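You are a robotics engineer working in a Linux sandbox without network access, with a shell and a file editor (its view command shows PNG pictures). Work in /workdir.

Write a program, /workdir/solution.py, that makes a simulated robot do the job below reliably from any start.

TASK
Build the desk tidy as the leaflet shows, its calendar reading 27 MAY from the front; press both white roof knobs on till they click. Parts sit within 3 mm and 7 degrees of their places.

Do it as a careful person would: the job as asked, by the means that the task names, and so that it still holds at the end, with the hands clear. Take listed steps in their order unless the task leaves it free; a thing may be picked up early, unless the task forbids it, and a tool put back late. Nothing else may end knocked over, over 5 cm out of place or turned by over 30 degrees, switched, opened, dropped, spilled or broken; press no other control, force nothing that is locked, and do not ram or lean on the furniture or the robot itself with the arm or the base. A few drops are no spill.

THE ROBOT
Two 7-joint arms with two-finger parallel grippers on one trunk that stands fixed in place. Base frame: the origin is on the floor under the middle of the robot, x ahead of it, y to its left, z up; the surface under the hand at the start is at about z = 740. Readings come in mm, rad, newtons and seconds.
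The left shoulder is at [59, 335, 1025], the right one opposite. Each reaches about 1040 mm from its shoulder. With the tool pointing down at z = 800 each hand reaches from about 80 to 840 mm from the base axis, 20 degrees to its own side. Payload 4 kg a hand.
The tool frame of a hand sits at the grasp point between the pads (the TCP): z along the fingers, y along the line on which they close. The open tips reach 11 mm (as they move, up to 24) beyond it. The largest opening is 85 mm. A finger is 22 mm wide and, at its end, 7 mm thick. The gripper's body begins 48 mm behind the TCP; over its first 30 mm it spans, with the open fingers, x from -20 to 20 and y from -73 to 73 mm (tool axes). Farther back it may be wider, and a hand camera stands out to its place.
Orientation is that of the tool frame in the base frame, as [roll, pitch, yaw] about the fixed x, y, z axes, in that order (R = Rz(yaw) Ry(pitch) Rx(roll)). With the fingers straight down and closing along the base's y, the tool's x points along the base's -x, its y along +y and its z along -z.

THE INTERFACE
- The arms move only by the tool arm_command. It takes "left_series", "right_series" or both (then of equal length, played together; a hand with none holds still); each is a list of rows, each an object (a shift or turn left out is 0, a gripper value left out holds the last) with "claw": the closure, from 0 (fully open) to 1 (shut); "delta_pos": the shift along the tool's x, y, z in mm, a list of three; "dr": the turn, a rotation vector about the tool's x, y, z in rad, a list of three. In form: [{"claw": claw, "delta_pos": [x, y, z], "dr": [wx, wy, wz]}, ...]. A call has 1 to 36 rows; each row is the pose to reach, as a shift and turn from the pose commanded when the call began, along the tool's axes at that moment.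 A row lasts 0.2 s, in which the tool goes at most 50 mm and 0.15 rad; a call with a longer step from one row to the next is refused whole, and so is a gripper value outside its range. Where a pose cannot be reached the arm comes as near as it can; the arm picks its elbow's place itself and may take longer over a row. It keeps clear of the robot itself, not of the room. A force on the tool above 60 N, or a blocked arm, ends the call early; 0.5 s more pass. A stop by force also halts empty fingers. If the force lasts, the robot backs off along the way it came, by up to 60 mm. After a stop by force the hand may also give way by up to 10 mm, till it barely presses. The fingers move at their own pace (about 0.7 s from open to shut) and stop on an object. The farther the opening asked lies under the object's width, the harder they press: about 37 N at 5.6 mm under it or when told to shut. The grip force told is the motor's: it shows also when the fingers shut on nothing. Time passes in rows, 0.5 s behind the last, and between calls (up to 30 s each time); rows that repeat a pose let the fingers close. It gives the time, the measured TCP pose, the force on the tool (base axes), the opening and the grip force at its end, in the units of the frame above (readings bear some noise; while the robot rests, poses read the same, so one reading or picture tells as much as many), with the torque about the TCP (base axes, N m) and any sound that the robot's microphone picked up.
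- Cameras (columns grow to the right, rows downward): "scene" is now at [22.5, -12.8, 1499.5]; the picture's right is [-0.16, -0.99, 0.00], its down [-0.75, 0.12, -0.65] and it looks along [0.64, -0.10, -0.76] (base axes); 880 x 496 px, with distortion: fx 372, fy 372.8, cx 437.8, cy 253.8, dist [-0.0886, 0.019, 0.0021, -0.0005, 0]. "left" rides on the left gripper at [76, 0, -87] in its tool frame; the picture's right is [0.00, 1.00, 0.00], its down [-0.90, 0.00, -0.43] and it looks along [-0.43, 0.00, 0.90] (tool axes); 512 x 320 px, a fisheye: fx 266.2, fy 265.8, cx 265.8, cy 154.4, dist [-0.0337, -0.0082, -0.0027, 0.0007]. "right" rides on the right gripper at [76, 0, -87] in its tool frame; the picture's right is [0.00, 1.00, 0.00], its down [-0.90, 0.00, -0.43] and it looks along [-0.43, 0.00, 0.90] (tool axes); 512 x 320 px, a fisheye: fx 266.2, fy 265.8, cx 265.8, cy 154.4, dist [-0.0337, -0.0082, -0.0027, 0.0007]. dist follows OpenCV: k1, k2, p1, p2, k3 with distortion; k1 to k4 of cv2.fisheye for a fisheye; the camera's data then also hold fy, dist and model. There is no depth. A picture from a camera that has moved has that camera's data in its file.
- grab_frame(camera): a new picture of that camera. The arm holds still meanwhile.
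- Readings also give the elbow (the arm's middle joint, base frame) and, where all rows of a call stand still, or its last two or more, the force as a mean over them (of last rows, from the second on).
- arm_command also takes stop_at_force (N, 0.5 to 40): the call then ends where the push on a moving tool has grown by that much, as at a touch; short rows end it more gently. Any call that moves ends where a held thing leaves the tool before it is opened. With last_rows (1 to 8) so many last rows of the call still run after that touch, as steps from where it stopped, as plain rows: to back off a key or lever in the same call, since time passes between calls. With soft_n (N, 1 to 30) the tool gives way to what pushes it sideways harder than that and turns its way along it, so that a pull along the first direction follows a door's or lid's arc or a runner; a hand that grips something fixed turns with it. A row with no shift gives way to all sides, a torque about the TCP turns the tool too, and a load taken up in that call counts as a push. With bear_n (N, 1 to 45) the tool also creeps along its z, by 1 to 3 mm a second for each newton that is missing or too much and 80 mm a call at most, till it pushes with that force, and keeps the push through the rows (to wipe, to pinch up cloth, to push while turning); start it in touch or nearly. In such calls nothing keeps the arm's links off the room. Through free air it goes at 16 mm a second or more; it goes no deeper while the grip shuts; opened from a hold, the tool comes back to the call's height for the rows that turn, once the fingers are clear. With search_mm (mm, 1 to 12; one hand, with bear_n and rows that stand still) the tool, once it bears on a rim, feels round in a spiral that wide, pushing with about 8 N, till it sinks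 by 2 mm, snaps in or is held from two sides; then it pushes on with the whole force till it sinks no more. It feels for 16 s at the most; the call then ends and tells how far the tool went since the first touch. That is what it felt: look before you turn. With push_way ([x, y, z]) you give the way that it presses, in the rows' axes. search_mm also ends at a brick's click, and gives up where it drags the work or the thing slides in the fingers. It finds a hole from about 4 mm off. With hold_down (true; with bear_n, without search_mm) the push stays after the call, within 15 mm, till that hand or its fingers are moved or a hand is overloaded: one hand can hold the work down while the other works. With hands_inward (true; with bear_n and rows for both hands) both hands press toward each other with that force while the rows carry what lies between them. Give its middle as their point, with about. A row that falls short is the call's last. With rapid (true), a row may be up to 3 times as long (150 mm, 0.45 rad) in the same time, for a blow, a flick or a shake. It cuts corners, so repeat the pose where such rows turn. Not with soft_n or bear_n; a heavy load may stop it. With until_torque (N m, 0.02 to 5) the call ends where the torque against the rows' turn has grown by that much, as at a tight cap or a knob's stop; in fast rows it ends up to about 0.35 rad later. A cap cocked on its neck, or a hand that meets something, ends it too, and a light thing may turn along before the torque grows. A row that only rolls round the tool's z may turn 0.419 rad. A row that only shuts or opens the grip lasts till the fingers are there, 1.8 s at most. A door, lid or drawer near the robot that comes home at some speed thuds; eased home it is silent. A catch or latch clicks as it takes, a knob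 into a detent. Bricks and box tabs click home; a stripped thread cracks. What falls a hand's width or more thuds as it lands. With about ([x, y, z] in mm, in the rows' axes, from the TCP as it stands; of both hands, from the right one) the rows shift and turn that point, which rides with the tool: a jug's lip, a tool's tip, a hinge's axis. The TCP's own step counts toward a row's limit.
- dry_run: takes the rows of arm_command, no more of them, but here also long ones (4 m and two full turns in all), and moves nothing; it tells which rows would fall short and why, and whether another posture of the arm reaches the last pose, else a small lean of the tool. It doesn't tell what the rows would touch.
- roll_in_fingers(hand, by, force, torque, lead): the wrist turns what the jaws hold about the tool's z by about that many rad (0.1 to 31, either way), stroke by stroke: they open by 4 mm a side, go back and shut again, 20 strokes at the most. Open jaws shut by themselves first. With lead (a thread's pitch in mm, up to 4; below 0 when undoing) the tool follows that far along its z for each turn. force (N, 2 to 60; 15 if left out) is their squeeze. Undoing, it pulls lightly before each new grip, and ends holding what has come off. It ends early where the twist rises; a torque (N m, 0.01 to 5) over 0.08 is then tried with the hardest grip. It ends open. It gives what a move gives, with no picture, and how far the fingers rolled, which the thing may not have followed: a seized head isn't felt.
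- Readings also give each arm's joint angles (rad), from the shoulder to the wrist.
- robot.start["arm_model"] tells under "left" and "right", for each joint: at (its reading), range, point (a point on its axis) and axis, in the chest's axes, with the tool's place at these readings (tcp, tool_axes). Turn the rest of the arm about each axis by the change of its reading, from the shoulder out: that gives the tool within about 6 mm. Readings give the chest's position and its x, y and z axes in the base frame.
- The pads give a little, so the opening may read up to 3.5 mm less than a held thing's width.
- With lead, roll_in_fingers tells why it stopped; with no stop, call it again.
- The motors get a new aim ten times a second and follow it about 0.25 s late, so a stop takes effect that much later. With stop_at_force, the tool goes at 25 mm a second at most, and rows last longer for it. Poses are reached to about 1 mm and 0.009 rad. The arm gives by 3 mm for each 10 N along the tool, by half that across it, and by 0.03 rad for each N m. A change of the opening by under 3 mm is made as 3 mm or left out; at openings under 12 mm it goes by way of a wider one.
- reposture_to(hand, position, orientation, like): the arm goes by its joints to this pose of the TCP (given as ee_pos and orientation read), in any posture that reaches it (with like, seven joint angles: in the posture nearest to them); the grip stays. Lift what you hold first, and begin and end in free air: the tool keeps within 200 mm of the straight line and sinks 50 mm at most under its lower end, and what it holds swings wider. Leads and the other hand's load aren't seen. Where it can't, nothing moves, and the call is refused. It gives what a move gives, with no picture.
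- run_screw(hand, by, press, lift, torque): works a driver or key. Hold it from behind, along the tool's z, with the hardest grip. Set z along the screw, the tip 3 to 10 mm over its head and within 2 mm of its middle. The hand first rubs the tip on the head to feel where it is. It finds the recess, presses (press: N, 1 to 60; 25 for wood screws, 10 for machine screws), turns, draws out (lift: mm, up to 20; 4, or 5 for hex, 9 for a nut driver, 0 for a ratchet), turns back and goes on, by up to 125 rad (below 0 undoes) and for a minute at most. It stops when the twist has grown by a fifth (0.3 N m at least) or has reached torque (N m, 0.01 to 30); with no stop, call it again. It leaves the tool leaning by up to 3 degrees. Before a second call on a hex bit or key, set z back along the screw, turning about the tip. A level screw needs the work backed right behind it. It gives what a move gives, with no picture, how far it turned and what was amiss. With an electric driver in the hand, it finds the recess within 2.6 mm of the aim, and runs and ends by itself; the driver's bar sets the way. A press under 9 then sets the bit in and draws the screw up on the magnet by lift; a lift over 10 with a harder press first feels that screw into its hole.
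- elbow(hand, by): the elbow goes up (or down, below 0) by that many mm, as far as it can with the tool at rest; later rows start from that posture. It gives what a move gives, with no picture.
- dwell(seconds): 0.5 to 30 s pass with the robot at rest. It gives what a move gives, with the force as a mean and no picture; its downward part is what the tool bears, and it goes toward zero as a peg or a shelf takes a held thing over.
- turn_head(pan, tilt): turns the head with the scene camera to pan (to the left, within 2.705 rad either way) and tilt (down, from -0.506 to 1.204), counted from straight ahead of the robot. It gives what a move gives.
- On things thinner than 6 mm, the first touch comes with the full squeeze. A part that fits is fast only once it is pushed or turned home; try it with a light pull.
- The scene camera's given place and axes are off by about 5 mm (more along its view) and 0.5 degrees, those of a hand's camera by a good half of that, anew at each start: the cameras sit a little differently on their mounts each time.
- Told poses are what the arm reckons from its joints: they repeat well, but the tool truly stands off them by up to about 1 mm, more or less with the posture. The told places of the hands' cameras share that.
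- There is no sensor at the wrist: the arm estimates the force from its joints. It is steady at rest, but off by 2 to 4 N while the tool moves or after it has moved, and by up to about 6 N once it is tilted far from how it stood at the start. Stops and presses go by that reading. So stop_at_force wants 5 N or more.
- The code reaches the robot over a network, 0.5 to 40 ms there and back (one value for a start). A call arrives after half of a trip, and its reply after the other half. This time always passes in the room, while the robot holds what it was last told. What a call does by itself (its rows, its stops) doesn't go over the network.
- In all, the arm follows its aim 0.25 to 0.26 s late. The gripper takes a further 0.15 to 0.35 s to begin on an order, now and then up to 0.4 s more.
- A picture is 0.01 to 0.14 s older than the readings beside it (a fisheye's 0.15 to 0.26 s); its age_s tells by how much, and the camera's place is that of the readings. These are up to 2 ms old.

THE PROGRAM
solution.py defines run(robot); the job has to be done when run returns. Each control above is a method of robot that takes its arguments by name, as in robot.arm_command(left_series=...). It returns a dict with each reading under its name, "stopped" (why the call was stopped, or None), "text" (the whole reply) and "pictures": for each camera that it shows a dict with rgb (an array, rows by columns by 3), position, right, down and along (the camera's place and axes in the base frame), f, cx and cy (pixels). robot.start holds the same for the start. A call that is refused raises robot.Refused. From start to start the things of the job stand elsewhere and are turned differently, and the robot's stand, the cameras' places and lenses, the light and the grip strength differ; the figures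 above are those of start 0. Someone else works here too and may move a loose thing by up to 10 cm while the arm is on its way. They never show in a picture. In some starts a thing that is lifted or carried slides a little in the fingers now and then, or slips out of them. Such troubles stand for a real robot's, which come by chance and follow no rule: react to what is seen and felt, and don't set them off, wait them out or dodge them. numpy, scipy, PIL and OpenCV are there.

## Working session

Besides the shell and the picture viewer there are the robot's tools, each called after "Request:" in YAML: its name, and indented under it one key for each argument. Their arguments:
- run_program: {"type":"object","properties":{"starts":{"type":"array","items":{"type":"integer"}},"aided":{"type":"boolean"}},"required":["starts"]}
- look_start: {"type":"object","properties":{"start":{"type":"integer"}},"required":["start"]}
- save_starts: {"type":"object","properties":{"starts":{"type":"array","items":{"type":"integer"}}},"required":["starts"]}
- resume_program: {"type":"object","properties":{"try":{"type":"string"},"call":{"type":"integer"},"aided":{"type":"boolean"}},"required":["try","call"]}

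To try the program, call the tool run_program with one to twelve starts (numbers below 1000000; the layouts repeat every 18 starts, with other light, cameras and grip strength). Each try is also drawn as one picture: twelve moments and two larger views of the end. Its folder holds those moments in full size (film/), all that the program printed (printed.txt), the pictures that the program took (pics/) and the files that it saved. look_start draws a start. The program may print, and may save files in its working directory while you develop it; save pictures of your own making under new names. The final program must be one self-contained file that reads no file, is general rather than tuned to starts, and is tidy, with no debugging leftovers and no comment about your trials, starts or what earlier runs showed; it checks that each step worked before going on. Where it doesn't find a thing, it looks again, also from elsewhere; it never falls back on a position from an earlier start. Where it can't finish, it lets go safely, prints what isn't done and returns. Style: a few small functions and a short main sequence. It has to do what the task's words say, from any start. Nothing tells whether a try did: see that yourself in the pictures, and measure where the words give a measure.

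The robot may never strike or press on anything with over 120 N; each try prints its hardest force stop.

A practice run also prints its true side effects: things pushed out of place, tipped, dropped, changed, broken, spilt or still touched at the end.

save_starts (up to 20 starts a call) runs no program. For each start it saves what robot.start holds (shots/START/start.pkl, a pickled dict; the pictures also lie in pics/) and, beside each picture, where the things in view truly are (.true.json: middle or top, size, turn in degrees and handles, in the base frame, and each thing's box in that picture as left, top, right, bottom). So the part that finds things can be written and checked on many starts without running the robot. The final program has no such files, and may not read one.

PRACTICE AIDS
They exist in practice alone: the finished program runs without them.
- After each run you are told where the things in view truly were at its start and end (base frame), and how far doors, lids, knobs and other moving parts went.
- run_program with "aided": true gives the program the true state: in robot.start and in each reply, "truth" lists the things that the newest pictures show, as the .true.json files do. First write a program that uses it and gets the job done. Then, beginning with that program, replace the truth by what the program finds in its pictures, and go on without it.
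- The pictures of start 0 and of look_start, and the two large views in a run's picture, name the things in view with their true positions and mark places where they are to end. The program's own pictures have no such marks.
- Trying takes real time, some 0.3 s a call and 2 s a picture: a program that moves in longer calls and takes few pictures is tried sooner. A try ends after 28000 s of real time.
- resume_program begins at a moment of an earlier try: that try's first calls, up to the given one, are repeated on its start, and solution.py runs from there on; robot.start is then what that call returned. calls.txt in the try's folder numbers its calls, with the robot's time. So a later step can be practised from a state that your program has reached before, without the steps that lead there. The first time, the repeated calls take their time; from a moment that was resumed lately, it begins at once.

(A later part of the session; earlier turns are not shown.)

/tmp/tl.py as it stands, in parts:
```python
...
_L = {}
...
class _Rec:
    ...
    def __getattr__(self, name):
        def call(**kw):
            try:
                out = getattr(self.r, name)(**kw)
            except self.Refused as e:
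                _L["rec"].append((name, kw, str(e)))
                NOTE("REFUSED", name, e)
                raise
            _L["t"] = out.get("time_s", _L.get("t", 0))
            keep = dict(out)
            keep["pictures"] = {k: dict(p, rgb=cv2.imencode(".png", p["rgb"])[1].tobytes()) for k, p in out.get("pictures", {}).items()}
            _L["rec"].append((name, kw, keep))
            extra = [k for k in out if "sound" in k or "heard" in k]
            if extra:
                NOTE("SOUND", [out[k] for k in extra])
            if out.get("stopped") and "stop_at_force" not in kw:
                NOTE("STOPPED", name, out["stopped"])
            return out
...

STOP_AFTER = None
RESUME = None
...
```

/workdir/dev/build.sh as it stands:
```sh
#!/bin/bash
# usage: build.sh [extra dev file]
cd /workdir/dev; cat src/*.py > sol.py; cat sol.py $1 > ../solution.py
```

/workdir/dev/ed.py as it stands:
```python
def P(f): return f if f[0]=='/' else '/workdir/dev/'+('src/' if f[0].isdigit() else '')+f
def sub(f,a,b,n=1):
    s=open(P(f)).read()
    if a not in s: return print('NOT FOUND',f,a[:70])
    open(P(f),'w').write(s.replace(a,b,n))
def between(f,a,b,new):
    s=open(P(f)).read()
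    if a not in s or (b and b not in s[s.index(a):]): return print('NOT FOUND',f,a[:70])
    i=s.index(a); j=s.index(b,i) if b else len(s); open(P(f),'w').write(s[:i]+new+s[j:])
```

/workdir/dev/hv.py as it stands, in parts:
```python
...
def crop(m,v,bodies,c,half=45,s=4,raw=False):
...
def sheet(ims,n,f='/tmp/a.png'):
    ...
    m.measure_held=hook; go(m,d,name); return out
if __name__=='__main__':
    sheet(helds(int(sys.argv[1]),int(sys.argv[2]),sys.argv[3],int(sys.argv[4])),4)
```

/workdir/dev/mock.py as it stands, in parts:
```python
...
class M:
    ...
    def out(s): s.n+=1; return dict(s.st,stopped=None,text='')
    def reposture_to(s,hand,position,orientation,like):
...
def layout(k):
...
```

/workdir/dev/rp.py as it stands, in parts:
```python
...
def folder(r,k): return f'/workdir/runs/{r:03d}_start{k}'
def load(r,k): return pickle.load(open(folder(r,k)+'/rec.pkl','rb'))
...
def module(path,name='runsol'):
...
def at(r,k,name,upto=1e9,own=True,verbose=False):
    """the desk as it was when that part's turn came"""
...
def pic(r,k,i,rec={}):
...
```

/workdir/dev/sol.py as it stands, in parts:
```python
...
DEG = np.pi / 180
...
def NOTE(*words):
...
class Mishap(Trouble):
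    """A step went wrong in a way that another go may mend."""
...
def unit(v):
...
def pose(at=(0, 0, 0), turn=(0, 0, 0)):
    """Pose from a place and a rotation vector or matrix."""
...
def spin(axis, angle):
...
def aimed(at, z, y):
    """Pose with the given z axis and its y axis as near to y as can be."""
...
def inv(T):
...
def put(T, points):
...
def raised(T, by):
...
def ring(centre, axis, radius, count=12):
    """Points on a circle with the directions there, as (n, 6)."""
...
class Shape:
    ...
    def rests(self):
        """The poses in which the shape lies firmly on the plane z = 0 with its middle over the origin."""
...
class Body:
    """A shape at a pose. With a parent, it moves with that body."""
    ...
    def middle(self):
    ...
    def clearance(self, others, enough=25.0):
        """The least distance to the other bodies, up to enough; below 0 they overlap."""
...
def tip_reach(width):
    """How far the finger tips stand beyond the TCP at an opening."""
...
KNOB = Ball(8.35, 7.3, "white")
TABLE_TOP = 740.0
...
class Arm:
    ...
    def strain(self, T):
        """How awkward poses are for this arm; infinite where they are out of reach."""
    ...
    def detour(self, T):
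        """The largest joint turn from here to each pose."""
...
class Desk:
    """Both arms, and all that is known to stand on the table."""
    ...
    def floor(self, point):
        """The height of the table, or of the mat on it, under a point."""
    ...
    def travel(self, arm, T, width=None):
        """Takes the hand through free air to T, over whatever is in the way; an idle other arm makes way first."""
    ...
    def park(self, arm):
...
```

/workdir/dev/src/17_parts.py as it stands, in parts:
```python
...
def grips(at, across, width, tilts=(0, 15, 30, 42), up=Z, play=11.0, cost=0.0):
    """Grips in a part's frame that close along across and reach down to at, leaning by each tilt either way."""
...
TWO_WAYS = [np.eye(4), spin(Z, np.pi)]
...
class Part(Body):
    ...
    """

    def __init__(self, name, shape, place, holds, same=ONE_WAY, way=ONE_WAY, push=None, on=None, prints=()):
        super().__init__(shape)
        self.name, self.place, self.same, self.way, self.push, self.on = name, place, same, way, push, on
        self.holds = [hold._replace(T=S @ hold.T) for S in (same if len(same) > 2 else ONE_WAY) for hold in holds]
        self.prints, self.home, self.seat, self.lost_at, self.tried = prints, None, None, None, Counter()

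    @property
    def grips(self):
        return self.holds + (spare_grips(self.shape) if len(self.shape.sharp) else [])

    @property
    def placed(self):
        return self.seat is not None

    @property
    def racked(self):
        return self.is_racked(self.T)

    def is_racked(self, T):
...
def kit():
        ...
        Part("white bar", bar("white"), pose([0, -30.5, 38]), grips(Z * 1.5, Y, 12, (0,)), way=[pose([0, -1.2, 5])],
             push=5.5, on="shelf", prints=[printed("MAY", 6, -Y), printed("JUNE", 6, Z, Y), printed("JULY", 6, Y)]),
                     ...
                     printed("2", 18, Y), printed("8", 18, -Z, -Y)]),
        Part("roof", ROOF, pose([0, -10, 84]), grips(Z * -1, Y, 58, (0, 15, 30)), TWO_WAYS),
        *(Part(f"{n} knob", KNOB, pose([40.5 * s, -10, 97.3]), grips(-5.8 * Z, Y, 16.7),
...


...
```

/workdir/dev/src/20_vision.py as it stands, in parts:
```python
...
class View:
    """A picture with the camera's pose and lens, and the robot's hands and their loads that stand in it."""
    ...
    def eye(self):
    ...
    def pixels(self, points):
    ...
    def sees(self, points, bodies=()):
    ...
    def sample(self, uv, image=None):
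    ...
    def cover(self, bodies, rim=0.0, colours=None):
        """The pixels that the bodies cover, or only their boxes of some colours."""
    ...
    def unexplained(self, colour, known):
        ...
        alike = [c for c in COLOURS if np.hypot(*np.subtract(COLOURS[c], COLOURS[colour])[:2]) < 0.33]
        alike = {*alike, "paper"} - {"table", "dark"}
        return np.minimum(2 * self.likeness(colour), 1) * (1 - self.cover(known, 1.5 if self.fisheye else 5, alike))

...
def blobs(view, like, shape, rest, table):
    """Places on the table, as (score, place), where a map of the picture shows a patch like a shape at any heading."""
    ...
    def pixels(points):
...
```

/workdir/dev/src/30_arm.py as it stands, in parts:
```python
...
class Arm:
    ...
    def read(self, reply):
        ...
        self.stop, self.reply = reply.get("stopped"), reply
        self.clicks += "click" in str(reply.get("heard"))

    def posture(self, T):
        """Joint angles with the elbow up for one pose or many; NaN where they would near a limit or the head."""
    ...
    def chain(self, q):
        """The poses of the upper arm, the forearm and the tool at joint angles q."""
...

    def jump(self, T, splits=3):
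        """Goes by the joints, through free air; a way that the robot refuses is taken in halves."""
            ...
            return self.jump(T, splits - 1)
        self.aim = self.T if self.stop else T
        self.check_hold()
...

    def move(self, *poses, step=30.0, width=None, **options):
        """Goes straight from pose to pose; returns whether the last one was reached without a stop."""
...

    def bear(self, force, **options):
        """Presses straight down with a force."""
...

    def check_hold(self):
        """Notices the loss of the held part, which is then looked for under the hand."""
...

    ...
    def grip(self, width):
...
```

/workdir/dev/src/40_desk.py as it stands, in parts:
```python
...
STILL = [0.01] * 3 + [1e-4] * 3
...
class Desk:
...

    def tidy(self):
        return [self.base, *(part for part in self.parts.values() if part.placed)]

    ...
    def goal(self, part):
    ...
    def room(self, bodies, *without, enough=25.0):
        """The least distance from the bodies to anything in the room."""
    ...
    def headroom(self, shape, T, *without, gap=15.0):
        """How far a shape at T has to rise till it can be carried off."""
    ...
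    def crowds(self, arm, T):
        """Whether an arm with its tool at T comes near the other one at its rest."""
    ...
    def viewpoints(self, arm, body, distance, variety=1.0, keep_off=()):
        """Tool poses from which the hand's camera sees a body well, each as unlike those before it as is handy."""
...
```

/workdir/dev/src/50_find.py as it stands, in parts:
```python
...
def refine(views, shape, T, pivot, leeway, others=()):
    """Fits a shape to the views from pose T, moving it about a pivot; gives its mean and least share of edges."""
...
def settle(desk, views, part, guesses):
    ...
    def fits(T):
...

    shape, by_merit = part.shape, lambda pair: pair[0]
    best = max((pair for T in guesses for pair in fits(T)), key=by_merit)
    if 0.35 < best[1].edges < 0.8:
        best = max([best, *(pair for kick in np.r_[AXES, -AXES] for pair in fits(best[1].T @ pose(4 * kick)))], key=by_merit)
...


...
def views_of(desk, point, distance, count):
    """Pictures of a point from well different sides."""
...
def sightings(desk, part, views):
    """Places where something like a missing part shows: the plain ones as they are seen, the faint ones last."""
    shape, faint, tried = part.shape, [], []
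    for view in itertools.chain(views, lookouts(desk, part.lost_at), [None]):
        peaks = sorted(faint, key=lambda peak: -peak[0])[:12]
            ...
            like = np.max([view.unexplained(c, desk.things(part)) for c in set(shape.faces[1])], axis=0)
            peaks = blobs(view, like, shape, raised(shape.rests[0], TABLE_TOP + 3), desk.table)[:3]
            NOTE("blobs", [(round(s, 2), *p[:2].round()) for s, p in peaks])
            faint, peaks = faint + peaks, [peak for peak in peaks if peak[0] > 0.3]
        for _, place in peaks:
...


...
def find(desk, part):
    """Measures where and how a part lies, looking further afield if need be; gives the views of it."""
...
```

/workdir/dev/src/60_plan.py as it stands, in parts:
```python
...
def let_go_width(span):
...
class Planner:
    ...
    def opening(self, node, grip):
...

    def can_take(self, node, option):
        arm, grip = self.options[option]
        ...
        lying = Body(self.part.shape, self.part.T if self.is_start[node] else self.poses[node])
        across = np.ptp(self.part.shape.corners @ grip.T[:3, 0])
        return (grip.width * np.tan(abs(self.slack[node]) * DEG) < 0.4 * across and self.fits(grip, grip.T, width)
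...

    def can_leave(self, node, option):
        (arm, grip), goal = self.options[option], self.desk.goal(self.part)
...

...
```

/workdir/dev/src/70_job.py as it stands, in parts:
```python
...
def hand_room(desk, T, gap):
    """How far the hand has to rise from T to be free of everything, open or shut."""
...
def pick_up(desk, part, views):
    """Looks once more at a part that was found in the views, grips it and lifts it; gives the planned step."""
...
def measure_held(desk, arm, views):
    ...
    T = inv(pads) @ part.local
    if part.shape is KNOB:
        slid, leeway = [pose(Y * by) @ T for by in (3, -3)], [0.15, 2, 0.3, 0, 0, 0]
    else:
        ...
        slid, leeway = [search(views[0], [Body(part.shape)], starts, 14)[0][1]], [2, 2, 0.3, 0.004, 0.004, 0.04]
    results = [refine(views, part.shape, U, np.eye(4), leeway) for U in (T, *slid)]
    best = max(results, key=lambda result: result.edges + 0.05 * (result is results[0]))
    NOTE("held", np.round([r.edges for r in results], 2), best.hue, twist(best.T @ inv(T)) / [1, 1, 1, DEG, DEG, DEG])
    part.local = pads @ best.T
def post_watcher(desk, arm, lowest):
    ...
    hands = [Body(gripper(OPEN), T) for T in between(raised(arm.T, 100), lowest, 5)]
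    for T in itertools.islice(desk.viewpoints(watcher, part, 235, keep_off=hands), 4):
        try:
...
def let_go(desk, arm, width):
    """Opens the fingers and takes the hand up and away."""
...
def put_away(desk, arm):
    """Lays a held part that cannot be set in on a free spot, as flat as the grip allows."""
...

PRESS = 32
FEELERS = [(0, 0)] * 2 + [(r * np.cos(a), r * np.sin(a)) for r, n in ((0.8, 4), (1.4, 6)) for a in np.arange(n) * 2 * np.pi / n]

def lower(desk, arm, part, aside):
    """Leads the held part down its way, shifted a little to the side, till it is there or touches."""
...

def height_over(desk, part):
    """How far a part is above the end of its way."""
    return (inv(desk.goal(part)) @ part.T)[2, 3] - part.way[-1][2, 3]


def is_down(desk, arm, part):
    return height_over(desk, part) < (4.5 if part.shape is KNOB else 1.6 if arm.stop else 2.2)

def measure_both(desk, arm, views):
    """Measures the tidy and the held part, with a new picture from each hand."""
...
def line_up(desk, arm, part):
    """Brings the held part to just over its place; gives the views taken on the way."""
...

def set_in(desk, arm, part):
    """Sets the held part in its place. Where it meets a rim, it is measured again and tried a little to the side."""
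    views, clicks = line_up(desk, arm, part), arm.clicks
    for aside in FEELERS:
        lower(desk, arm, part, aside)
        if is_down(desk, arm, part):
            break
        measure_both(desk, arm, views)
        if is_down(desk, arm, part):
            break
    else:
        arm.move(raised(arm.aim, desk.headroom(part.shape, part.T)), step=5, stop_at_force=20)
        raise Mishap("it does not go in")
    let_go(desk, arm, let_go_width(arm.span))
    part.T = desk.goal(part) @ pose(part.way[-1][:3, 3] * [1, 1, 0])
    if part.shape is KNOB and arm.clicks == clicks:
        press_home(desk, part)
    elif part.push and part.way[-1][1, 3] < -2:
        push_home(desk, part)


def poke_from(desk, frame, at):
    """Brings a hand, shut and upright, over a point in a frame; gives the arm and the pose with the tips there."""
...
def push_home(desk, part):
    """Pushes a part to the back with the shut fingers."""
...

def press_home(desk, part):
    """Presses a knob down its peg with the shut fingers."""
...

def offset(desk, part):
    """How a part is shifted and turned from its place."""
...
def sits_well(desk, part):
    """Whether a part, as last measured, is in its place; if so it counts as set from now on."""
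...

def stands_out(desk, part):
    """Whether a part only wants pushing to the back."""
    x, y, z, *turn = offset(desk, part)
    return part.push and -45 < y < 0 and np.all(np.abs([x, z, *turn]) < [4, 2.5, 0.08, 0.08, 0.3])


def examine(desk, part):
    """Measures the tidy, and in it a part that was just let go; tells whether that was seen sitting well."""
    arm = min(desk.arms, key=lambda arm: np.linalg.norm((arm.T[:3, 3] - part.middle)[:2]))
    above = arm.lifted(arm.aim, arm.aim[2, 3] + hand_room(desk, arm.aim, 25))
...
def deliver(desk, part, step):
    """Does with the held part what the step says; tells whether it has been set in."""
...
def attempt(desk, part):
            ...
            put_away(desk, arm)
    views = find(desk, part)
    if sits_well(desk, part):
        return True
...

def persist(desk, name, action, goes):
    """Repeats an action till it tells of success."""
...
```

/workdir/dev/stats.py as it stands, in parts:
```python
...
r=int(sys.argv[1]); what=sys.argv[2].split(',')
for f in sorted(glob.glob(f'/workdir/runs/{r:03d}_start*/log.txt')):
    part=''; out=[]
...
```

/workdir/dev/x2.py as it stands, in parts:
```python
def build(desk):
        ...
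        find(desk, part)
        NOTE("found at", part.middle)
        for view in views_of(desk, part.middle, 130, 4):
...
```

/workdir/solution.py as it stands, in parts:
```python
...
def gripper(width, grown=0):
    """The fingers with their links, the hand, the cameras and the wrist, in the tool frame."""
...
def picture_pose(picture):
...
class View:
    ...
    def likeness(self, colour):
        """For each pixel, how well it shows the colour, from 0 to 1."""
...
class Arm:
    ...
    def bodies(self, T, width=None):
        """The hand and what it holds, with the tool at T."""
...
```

View /tmp/a.png

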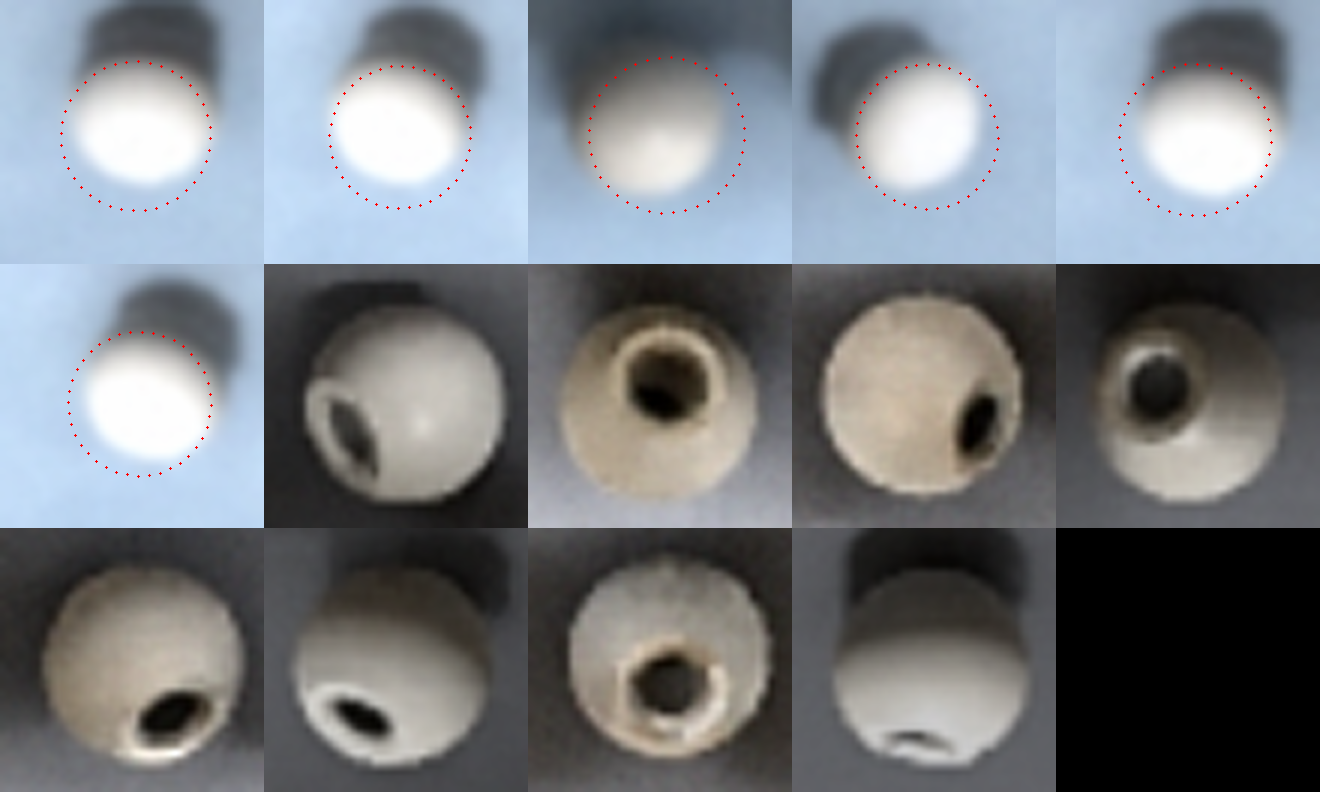

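```bash
cd /workdir/dev; python3 - <<'E'
from ed import *
between('30_arm.py','    def bear(self','    def check_hold','''    def press(self, force):
        """Presses straight down till it bears with a force."""
        self.move(raised(self.aim, -32), step=1.6, stop_at_force=force)

''')
sub('30_arm.py','''        self.clicks += "click" in str(reply.get("heard"))''','''        self.clicks += any(sound in str(reply.get("heard")) for sound in ("click", "snap"))''')
between('30_arm.py','    def jump(self','        self.aim = self.T if self.stop else T','''    def jump(self, T, q=None, splits=3):
        """Goes by the joints, through free air; a way that the robot refuses is taken in halves."""
        q = self.posture(T) if q is None else q
        try:
            self.read(self.robot.reposture_to(hand=self.name, position=T[:3, 3].tolist(),
                                              orientation=Rotation.from_matrix(T[:3, :3]).as_euler("xyz").tolist(),
                                              like=(q * self.signs).tolist()))
        except self.robot.Refused:
            if not splits:
                raise Mishap(f"the {self.name} arm finds no way") from None
            half = (self.q + q) / 2
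            self.jump(self.chain(half)[2], half, splits - 1)
            return self.jump(T, q, splits - 1)
''')
sub('40_desk.py','''    def tidy(self):''','''    @property
    def clicks(self):
        return sum(arm.clicks for arm in self.arms)

    def tidy(self):''')
sub('17_parts.py','grips(Z * -1, Y, 58, (0, 15, 30)), TWO_WAYS)','''grips(Z * -4, Y, 58, (0, 15, 30)) + grips(Z * 1.5, Y, 58, (0, 15), cost=1.5),
             TWO_WAYS)''')
between('60_plan.py','        across = np.ptp(self.part.shape.corners','    def can_leave','''        return ((not self.slack[node] or self.can_turn(node, grip)) and self.fits(grip, grip.T, width)
                and lying.clearance(hands, 2) > 0.2 and self.desk.room(hands, self.part, enough=2) > 0.2
                and not self.desk.crowds(arm, T))

''')
sub('60_plan.py','''    def can_take(self''','''    def can_turn(self, node, grip):
        """Whether the closing fingers would swing the part round, and neither jam on it nor pass over it."""
        corners, reach = self.part.shape.corners, tip_reach(self.opening(node, grip) - 16)
        tips = put(self.poses[node] @ grip.T, [[-11, 0, reach], [11, 0, reach]])
        return (tips[:, 2].max() < put(self.poses[node], corners)[:, 2].max() - 3.5
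                and grip.width * np.tan(abs(self.slack[node]) * DEG) < 0.4 * np.ptp(corners @ grip.T[:3, 0]))

    def can_take(self''')
sub('70_job.py','PRESS = 32\n','')
between('70_job.py','''    if part.shape is KNOB:
        arm.bear''','''

def height_over''','')
between('70_job.py','def is_down','def measure_both','''def is_down(desk, part):
    return height_over(desk, part) < (4.5 if part.shape is KNOB else 3.2)


''')
between('70_job.py','def set_in','def poke_from','''def set_in(desk, arm, part):
    """Sets the held part in its place. Where it meets a rim, it is measured again and tried a little to the side."""
    views = line_up(desk, arm, part)
    for aside in FEELERS:
        lower(desk, arm, part, aside)
        if not is_down(desk, part):
            measure_both(desk, arm, views)
        if is_down(desk, part):
            break
    else:
        arm.move(raised(arm.aim, desk.headroom(part.shape, part.T)), step=5, stop_at_force=20)
        raise Mishap("it does not go in")
    if part.shape is KNOB:
        arm.press(34)
        NOTE("pressed", (inv(desk.goal(part)) @ part.T)[:3, 3], arm.force, arm.stop)
    let_go(desk, arm, let_go_width(arm.span))
    part.T = desk.goal(part) @ pose(part.way[-1][:3, 3] * [1, 1, 0])


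''')
between('70_job.py','def press_home','def offset','''def press_home(desk, part, clicks):
    """Presses a knob with the shut fingers, unless it has clicked already; tells whether it is home."""
    if desk.clicks == clicks:
        arm, T = poke_from(desk, desk.goal(part), KNOB.radius * Z)
        above = arm.aim
        arm.move(raised(T, 5), step=5, stop_at_force=10)
        arm.press(40)
        NOTE("poked", (inv(T) @ arm.T)[:3, 3], arm.force, arm.stop)
        arm.move(above, step=15)
    if desk.clicks == clicks:
        return examine(desk, part)
    part.T = desk.base.T @ part.place
    return sits_well(desk, part)


''')
between('70_job.py','def stands_out','def examine','''def stands_out(desk, part):
    """Whether a part only wants pushing home: a knob down its peg, another part to the back."""
    x, y, z, *turn = offset(desk, part)
    if part.shape is KNOB:
        return np.hypot(x, y) < 4 and abs(z) < 8
    return part.push and -45 < y < -1.5 and np.all(np.abs([x, z, *turn]) < [4, 2.5, 0.08, 0.08, 0.3])


''')
between('70_job.py','''    views = find(desk, part)
    if sits_well''','def persist','''    views, clicks = find(desk, part), desk.clicks
    if part.shape is not KNOB and sits_well(desk, part):
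        return True
    if not stands_out(desk, part) and not deliver(desk, part, pick_up(desk, part, views)):
        return False
    if part.shape is KNOB:
        return press_home(desk, part, clicks)
    if part.push and (stands_out(desk, part) or part.way[-1][1, 3] < -2):
        push_home(desk, part)
    return examine(desk, part)


''')
sub('70_job.py','desk.viewpoints(watcher, part, 235, keep_off=hands), 4)','desk.viewpoints(watcher, part, min(170 + part.shape.size.max() / 1.5, 235), keep_off=hands), 4)')
between('70_job.py','''    results = [refine(views, part.shape, U, np.eye(4), leeway) for U in (T, *slid)]''','''    NOTE("held"''','''    tries = [(T, STILL, 0.1), (T, leeway, 0.05), *((U, leeway, 0) for U in slid)]
    results = [refine(views, part.shape, U, np.eye(4), free) for U, free, _ in tries]
    best = results[np.argmax([result.edges + trust for result, (_, _, trust) in zip(results, tries)])]
''')
sub('50_find.py','''    if 0.35 < best[1].edges < 0.8:''','''    if 0.35 * (shape is not KNOB) < best[1].edges < 0.8:''')
E
grep -n "sits_well\|def offset" src/*.py; cat > hole.py <<'E'
from hv import *
import copy
def drops(r,k):
    s,rec=load(r,k); L=open(folder(r,k)+'/log.txt').read().replace('[',' ').replace(']',' ').split('\n'); out=[]
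    for l in L:
        w=l.split()
        if 'found at' in l: out.append((np.array(w[3:6],float),[]))
        if 'closeup' in l: out[-1][1].append(int(w[0].split('@')[0])-1)
    m,R,d=at(r,k,'flower'); res=[]
    for c,I in out:
        vs=[]
        for i in I:
            a=d.arms[rec[i][1]['camera']=='right']; a.read(rec[i-1][2]); vs.append(m.View(pic(r,k,i),a.T@a.mount,a.camera))
        res.append((c,vs))
    return m,res
def holes(m,vs,c):
    D=m.Rotation.from_euler("ZY",np.c_[np.arange(2000)*2.4,np.arccos(np.linspace(-1,1,2000))]).apply(m.Z); sc=np.zeros(len(D))
    for v in vs:
        f=D@m.unit(v.eye-c); g=v.logs.mean(-1); L=cv2.morphologyEx(g,cv2.MORPH_BLACKHAT,np.ones((15,15)))
        sc+=np.where(f>.3,v.sample(v.pixels(c+7.3*D)[None],cv2.GaussianBlur(L,(0,0),1.5))[0]-.2,0)
    return D[sc.argmax()],sc.max()
if __name__=='__main__':
    ims=[]
    for k in (21,22,23,27):
        m,res=drops(15,k)
        for c,vs in res:
            if not vs: continue
            f=m.refine(vs,m.KNOB,m.pose(c),m.pose(c),[5,5,5,0,0,0]); c=f.T[:3,3]; d,s=holes(m,vs,c)
            print(k,c,round(f.edges,2),d,'tilt from up %.0f'%np.degrees(np.arccos(d[2])),round(s,2))
            ims+=[crop(m,v,[m.Body(m.KNOB,f.T)],c,24,3,True) for v in vs]+[np.zeros((144,144,3),np.uint8)]*(4-len(vs))
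    sheet(ims,8)
E
rm -f /tmp/a.png; python3 hole.py
```

```text
src/70_job.py:241:    return sits_well(desk, part)
src/70_job.py:244:def offset(desk, part):
src/70_job.py:251:def sits_well(desk, part):
src/70_job.py:285:    return edges > 0.45 and sits_well(desk, part)
src/70_job.py:311:    if part.shape is not KNOB and sits_well(desk, part):
21 [490.25 -15.06 748.13] 0.57 [-0.68  0.16  0.72] tilt from up 44 1.89
22 [ 793.5  -118.2   748.27] 0.88 [ 0.  0. -1.] tilt from up 180 0.0
22 [ 793.3  -117.98  748.73] 0.89 [-0.77  0.4  -0.49] tilt from up 119 0.0
23 [ 674.85 -372.47  755.13] 0.82 [ 0.43 -0.43  0.79] tilt from up 37 5.52
23 [ 656.32 -384.77  755.27] 0.92 [-0.13  0.29  0.95] tilt from up 19 3.58
27 [ 342.24 -182.35  749.53] 0.72 [0.02 0.04 1.  ] tilt from up 3 4.45
27 [ 342.25 -182.52  749.66] 0.78 [-0.01  0.11  0.99] tilt from up 6 5.37
```

View /tmp/a.png

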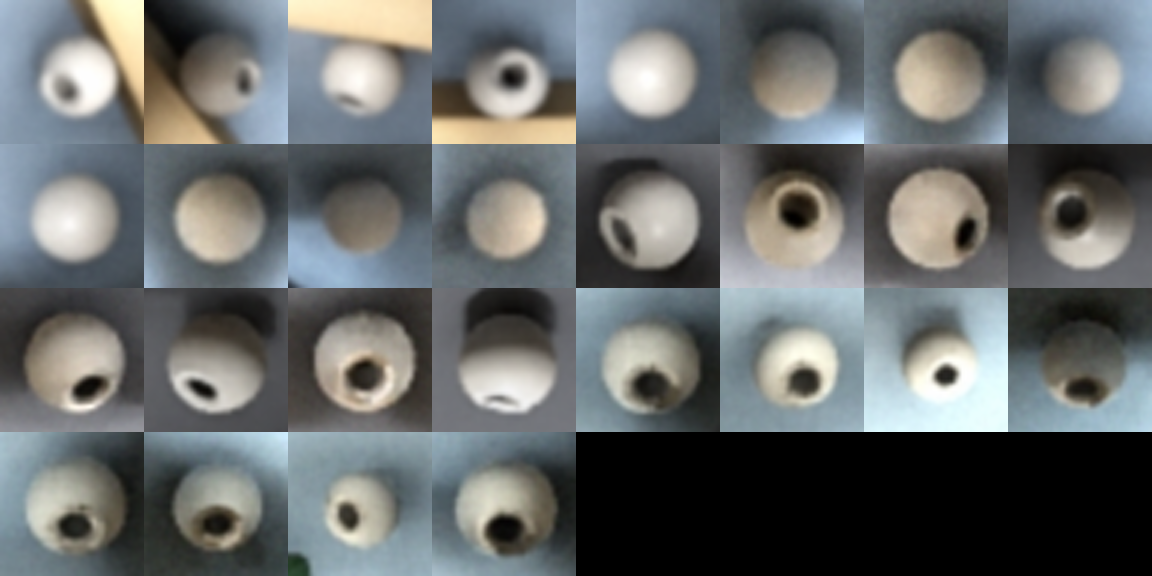

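```bash
cd /workdir/dev; ./build.sh tail.py; for k in 21 22 27; do grep -A400 "dropping at" ../runs/015_start$k/log.txt | grep -m4 "dropping\|blobs" | sed 's/np.float[0-9]*//g; s/[()]//g' | cut -c1-120; done; cat > kb.py <<'E'
from hv import *
m=module('/workdir/solution.py')
def views(r,k,I,state='flower'):
    _,R,d=at(r,k,state,own=False); m=sys.modules['runsol']; rec=R.rec; vs=[]
    for i in I:
        c=rec[i][1]['camera']; p=pic(r,k,i)
        if c=='scene': vs.append(m.View(p,m.picture_pose(p),d.head,[a.bodies(a.rest)[0] for a in d.arms])); continue
        for a in d.arms: a.read(rec[i-1][2])
        a=d.arms[c=='right']; vs.append(m.View(p,a.T@a.mount,a.camera,[m.Body(m.gripper(round(x.width),1),x.T) for x in d.arms]))
    return m,d,vs
def after(r,k,i0,n):
    rec=load(r,k)[1]; return [i for i in range(i0,len(rec)) if rec[i][0]=='grab_frame'][:n]
if __name__=='__main__':
    ims=[]
    for k,i0 in ((22,447),(21,int(sys.argv[1])),(27,int(sys.argv[2]))):
        m,d,vs=views(15,k,after(15,k,i0,1)); v=vs[0]
        ims+=[v.rgb.astype(np.uint8),np.dstack([v.likeness('white'),v.likeness('table'),v.likeness('dark')]).__mul__(255).astype(np.uint8)]
    sheet(ims,2)
E
grep -m1 "dropping at" ../runs/015_start2[17]/log.txt
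```

```text
954@2176 dropping at [437.51  14.96 792.8 ]
959@2182 blobs [0.44, 516.0, 270.0, 0.22, 498.0, -6.0, 0.14, 684.0, 267.0]
982@2237 blobs [0.48, 507.0, 288.0, 0.43, 495.0, 384.0, 0.4, 513.0, 420.0]
1010@2312 blobs [0.3, 597.0, 414.0, 0.23, 510.0, -45.0, 0.21, 495.0, -12.0]
447@654 dropping at [ 803.48 -108.1   792.02]
452@662 blobs [0.7, 960.0, -255.0, 0.64, 882.0, -198.0, 0.56, 708.0, -267.0]
494@780 blobs [0.73, 912.0, 246.0, 0.71, 957.0, 411.0, 0.7, 954.0, 363.0]
538@899 blobs [0.61, 768.0, 363.0, 0.35, 789.0, -117.0, 0.31, 774.0, 450.0]
719@1501 dropping at [ 331.45 -170.64  794.41]
724@1507 blobs [0.27, 343.0, -184.0, 0.09, 625.0, -256.0, 0.05, 553.0, -328.0]
727@1512 blobs [0.14, 475.0, 83.0, 0.08, 340.0, -187.0, 0.06, 370.0, 5.0]
730@1519 blobs [0.46, 682.0, 347.0, 0.25, 340.0, -184.0, 0.25, 343.0, -184.0]
../runs/015_start21/log.txt:954@2176 dropping at [437.51  14.96 792.8 ]
../runs/015_start27/log.txt:719@1501 dropping at [ 331.45 -170.64  794.41]
```

```bash
cd /workdir/dev; rm -f /tmp/a.png; python3 kb.py 954 719
```

```text
(no output)
```

View /tmp/a.png

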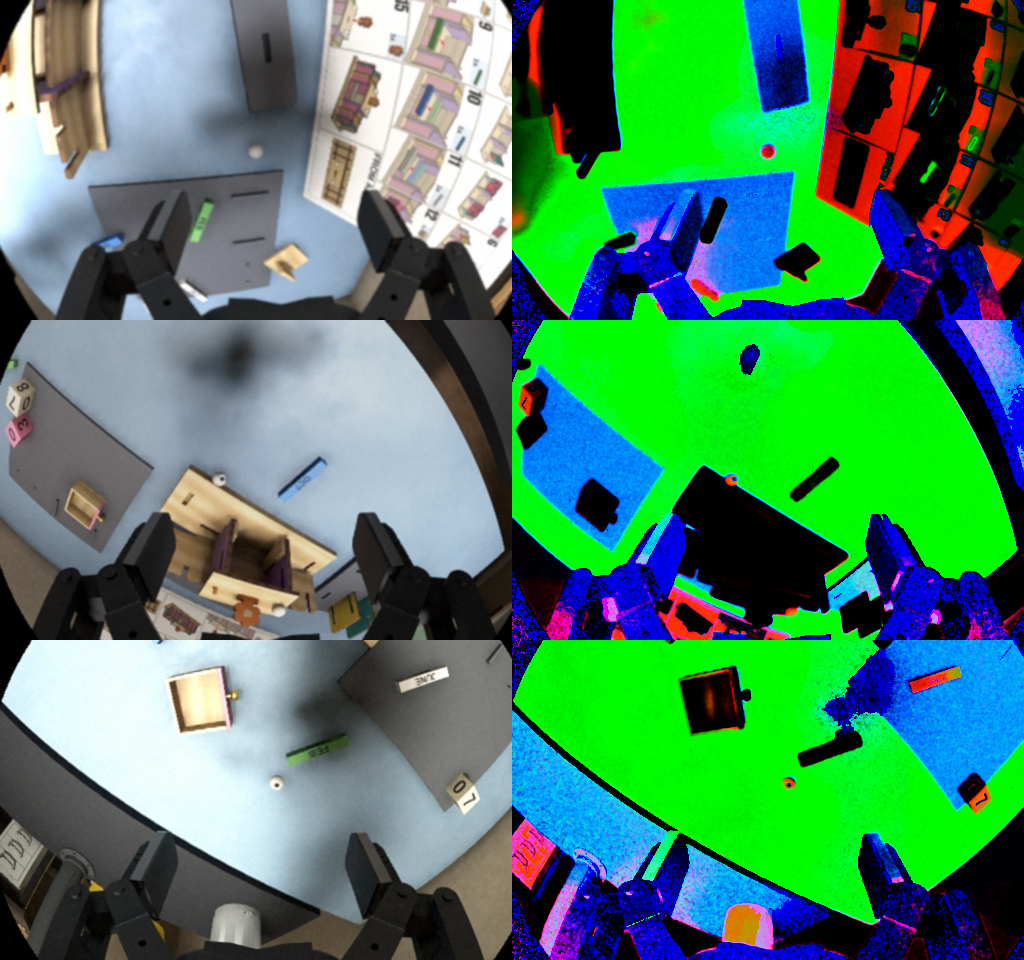

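```bash
cd /workdir/dev; python3 - <<'E'
from ed import *
sub('20_vision.py','''        alike = {*alike, "paper"} - {"table", "dark"}
        return np.minimum(2 * self.likeness(colour), 1) * (1 - self.cover(known, 1.5 if self.fisheye else 5, alike))''',
'''        covered = self.cover(known, 1.5 if self.fisheye else 5, {*alike} - {"table", "dark"})
        return np.minimum(2 * self.likeness(colour), 1) * (1 - covered) * (1 - self.cover(known, 20, ["paper"]))''')
sub('50_find.py','''            peaks = blobs(view, like, shape, raised(shape.rests[0], TABLE_TOP + 3), desk.table)[:3]
''','''            peaks = blobs(view, like, shape, raised(shape.rests[0], TABLE_TOP + 3), desk.table)
            peaks = sorted(((score * likelihood(place), place) for score, place in peaks), key=lambda peak: -peak[0])[:3]
''')
sub('50_find.py','''    shape, faint, tried = part.shape, [], []
''','''    def likelihood(place):
        return 1 if part.lost_at is None else 1 + np.exp(-((place - part.lost_at)[:2] ** 2).sum() / 130 ** 2)

    shape, faint, tried = part.shape, [], []
''')
sub('50_find.py','''NOTE("blobs", [(round(s, 2), *p[:2].round()) for s, p in peaks])''','''NOTE("blobs", *[(s, int(p[0]), int(p[1])) for s, p in peaks])''')
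open('src/20_vision.py','a').write('''def hole_in(views, centre):
    """The direction in which a knob's hole shows as a dark spot; straight down if it does not show."""
    ways = Rotation.from_euler("ZY", np.c_[np.arange(900) * 2.4, np.arccos(np.linspace(-0.7, 1, 900))])
    spots = np.stack([ways.apply(p) for p in [7.3 * Z, *ring(6.9 * Z, Z, 4.5, 8)[:, :3]]], 1)
    total = np.zeros(len(spots))
    for view in views:
        facing = spots @ unit(view.eye - centre) / KNOB.radius
        shade = view.sample(view.pixels(centre + spots), view.logs).mean(-1)
        depth = np.where(facing[:, 1:] > 0.45, shade[:, 1:], 9).min(1) - shade[:, 0]
        total += np.where((facing[:, 0] > 0.4) & view.sees(centre + spots[:, 0]), depth - 0.1, 0)
    NOTE("hole", total.max(), unit(spots[total.argmax(), 0]))
    return unit(spots[total.argmax(), 0]) if total.max() > 0.3 else -Z


''')
E
tail -c 300 src/20_vision.py | cat -A | tail -4; grep -n -B3 "^def hole_in" src/20_vision.py; ./build.sh tail.py; cat > /tmp/h2.py <<'E'
import sys; sys.path.insert(0,'/workdir/dev')
from kb import *
import re
for k in (18,20,21,22,23,25,26,27):
    L=open(folder(15,k)+'/log.txt').read().replace('[',' ').replace(']',' ').split('\n'); rec=load(15,k)[1]
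    for l in L:
        w=l.split()
        if len(w)>9 and w[1]=='settle' and w[3]=='knob' and float(w[4])>.6 and float(w[5])>.25:
            i=int(w[0].split('@')[0]); I=[j for j in range(i-10,i) if rec[j][0]=='grab_frame' and rec[j][1]['camera']!='scene'][-3:]
            m,d,vs=views(15,k,I); c=np.array(w[7:10],float); out=[]
            m.NOTE=lambda *a: out.append(a); m.hole_in(vs,c); print(k,i,len(I),c.round(),'%.2f'%out[0][1],out[0][2] if out[0][1]>.1 else '')
E
python3 /tmp/h2.py
```

```text
    NOTE("hole", total.max(), unit(spots[total.argmax(), 0]))$
    return unit(spots[total.argmax(), 0]) if total.max() > 0.3 else -Z$
$
$
361-    return total
362-
363-
364:def hole_in(views, centre):
18 247 3 [ 539. -431.  749.] 0.05 
18 250 3 [ 539. -431.  749.] 0.04 
18 288 3 [ 930. -332.  747.] 0.08 
18 291 3 [ 930. -332.  747.] 0.04 
18 423 3 [ 720. -456.  752.] 0.06 
20 228 3 [ 868. -402.  747.] 0.17 [-0.78 -0.6  -0.2 ]
20 231 3 [ 868. -402.  747.] 0.17 [-0.78 -0.6  -0.2 ]
20 263 2 [615.  12. 860.] 0.00 
20 266 3 [614.  12. 860.] 0.00 
20 316 2 [ 703. -536.  748.] 0.01 
20 319 3 [ 703. -536.  747.] 0.01 
20 368 2 [404. 196. 747.] 0.17 [ 0.95 -0.32 -0.  ]
20 371 3 [404. 196. 747.] 0.19 [ 0.92 -0.37 -0.11]
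21 309 3 [ 438. -147.  747.] 0.07 
21 312 3 [ 438. -147.  747.] 0.04 
21 945 3 [437.  15. 747.] 0.10 
21 948 3 [437.  15. 747.] 0.10 
22 281 3 [ 516. -400.  748.] 0.10 [ 0.66 -0.74  0.11]
22 287 3 [ 516. -400.  747.] 0.00 
22 438 3 [ 804. -108.  747.] 0.00 
22 441 3 [ 804. -108.  747.] 0.03 
22 712 3 [ 794. -118.  748.] 0.11 [-0.51 -0.85  0.09]
22 732 3 [ 793. -118.  748.] 0.00 
22 738 3 [ 793. -118.  749.] 0.00 
23 214 3 [ 539. -391.  753.] 0.07 
23 217 3 [ 539. -391.  753.] 0.03 
23 295 3 [ 701. -420.  753.] 0.20 [ 0.34 -0.92 -0.18]
23 298 3 [ 702. -421.  753.] 0.18 [ 0.34 -0.92 -0.18]
23 336 3 [ 674. -373.  755.] 2.64 [ 0.48 -0.44  0.76]
23 354 3 [ 675. -373.  756.] 4.41 [ 0.39 -0.41  0.82]
23 357 3 [ 675. -372.  755.] 4.02 [ 0.39 -0.41  0.82]
23 377 3 [ 657. -386.  755.] 4.23 [-0.12  0.41  0.91]
25 208 3 [ 530. -360.  753.] 0.19 [ 0.98 -0.14  0.14]
25 211 3 [ 530. -361.  753.] 0.26 [ 0.98 -0.14  0.14]
25 249 3 [ 781. -358.  747.] 0.00 
25 252 3 [ 781. -358.  747.] 0.00 
26 214 3 [ 863. -315.  747.] 0.00 
26 219 3 [ 863. -316.  747.] 0.03 
26 671 3 [803. -75. 747.] 0.09 
26 674 3 [803. -75. 747.] 0.08 
26 704 2 [442. -14. 851.] 0.00 
27 199 3 [ 444. -264.  750.] 0.03 
27 202 3 [ 443. -265.  747.] 0.00 
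27 240 3 [538.  50. 877.] 0.01 
27 243 3 [538.  51. 878.] 0.03 
27 710 3 [ 332. -172.  747.] 0.00 
27 713 3 [ 332. -171.  749.] 0.01 
27 770 3 [ 343. -181.  752.] 2.58 [ 0.01 -0.27  0.96]
27 802 3 [ 342. -182.  750.] 3.30 [0.12 0.09 0.99]
```

```bash
cd /workdir/dev; python3 - <<'E'
from ed import *
sub('20_vision.py','if total.max() > 0.3 else -Z','if total.max() > 0.6 else -Z')
sub('50_find.py','''    shape, by_merit = part.shape, lambda pair: pair[0]
''','''    shape, by_merit = part.shape, lambda pair: pair[0]
    guesses = [pose(T[:3, 3]) for T in guesses] if shape is KNOB else guesses
''')
sub('70_job.py','''def offset(desk, part):''','''RAILS = 9


def strokes(desk, part, hole):
    """Ways to roll a knob onto its foot between the finger tips' inner edges, each (cost, arm, start, end)."""
    height = np.sqrt(KNOB.radius ** 2 - RAILS ** 2 / 4)
    centre = np.r_[part.middle[:2], desk.floor(part.middle) + KNOB.radius]
    for arm, heading, flip in itertools.product(desk.arms, range(0, 360, 10), (1, -1)):
        ahead, aside = spin(Z, heading * DEG)[:3, :2].T
        angle = np.pi - np.arctan2(hole @ ahead, hole[2]) - 0.2
        start = aimed(centre + Z * (height + tip_reach(RAILS) - 3) - ahead * min(height * angle / 2, 10), -Z, flip * aside)
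        end = pose(ahead * (KNOB.radius + height) * angle) @ start
        cost = arm.strain(np.array([start, end, raised(start, 60)])).sum() + arm.detour(start) / 3 + 3 * angle
        if abs(hole @ aside) < 0.15 and cost < np.inf:
            rolled = [Body(KNOB, pose(centre + ahead * way + Z)) for way in (15, 30)]
            hands = [Body(gripper(RAILS), T) for T in between(start, end, 4) + [start]]
            if (desk.room(hands, part) > 3 and desk.room(rolled, part, desk.mat) > 4.5
                    and desk.floor(rolled[-1].middle) == desk.floor(centre)):
                yield cost, arm, start, end


def on_its_foot(desk, part, views):
    """Tells whether a knob stands with its hole down. If not, it is rolled over, or taken up for want of room."""
    hole = hole_in([*views, *views_of(desk, part.middle, 150, 3 * bool(part.tried))], part.middle)
    if hole[2] < -0.8:
        return True
    stroke = min(strokes(desk, part, hole), key=lambda stroke: stroke[0], default=None)
    if stroke and part.middle[2] < desk.floor(part.middle) + 12:
        _, arm, start, end = stroke
        desk.travel(arm, raised(start, hand_room(desk, start, 10)), RAILS)
        arm.move(start, step=3, stop_at_force=15) and arm.move(end, end, step=3, stop_at_force=15)
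        NOTE("rolled", arm.force, arm.stop, arm.width)
        part.T = pose(0.53 * (end - start)[:3, 3]) @ part.T
        arm.move(raised(arm.aim, hand_room(desk, arm.aim, 10)), step=5)
    else:
        pick_up(desk, part, views)
    return False


def offset(desk, part):''')
sub('70_job.py','''    if part.shape is not KNOB and sits_well(desk, part):
        return True
''','''    if part.shape is not KNOB and sits_well(desk, part):
        return True
    if part.shape is KNOB and not on_its_foot(desk, part, views):
        return False
''')
s=open('tail.py').read()
s=s.replace('''            _L["t"] = out.get("time_s", _L.get("t", 0))
''','''            _L["t"] = out.get("time_s", _L.get("t", 0))
            if _L["t"] > CAP:
                raise TimeoutError("dev cap")
''').replace("STOP_AFTER = None","CAP = 2400\nSTOP_AFTER = None")
open('tail.py','w').write(s)
E
cat > x3.py <<'E'


CAP = 520


def build(desk):
    global RAILS, hole_in
    part, real = desk.parts["left knob"], hole_in
    pick_up(desk, part, find(desk, part))
    put_away(desk, part.parent)
    order = [13, 9, 0, 6]
    k = int(desk.robot.start["left_ee_pos"][0] * 10) % 4
    for RAILS in order[k:] + order[:k]:
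        NOTE("===== rails", RAILS)
        for i in range(3):
            views = find(desk, part)
            NOTE("found at", part.middle)
            hole = real([*views, *views_of(desk, part.middle, 150, 2)], part.middle)
            if i and hole[2] < -0.8:
                break
            hole_in = lambda *a: Z if hole[2] < -0.8 else hole
            part.tried.clear()
            on_its_foot(desk, part, views)
            if part.parent:
                put_away(desk, part.parent)
E
cat tail.py x3.py > /tmp/tl.py; ./build.sh /tmp/tl.py; python3 - <<'E'
from mock import *
for k in (0,3):
    m=M(k); d=Desk(m); m.desk=d; lay=layout(k)
    for a in d.arms: d.park(a)
    for n,T in lay.items(): (d.parts[n] if n in d.parts else getattr(d,n)).local=T
    p=d.parts['left knob']
    for h in (Z,unit([.5,.2,.8])):
        t=time.time(); S=list(strokes(d,p,h)); print(p.middle,len(S),time.time()-t, S and (S[0][0],S[0][2][:3,3],S[0][3][:3,3]))
E
```

```text
[ 542.22 -435.46  746.5 ] 42 0.6885268688201904 (np.float64(9.304325858116014), array([ 532.22, -435.46,  776.67]), array([ 577.48, -435.46,  776.67]))
[ 542.22 -435.46  746.5 ] 6 0.20985841751098633 (np.float64(11.588144605347553), array([ 534.05, -436.9 ,  776.67]), array([ 569.79, -430.6 ,  776.67]))
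[ 446.35 -145.95  746.5 ] 128 0.8190643787384033 (np.float64(11.161607355313121), array([ 436.35, -145.95,  776.67]), array([ 481.6 , -145.95,  776.67]))
[ 446.35 -145.95  746.5 ] 18 0.2059171199798584 (np.float64(8.77743544906965), array([ 438.18, -147.39,  776.67]), array([ 473.92, -141.09,  776.67]))
```

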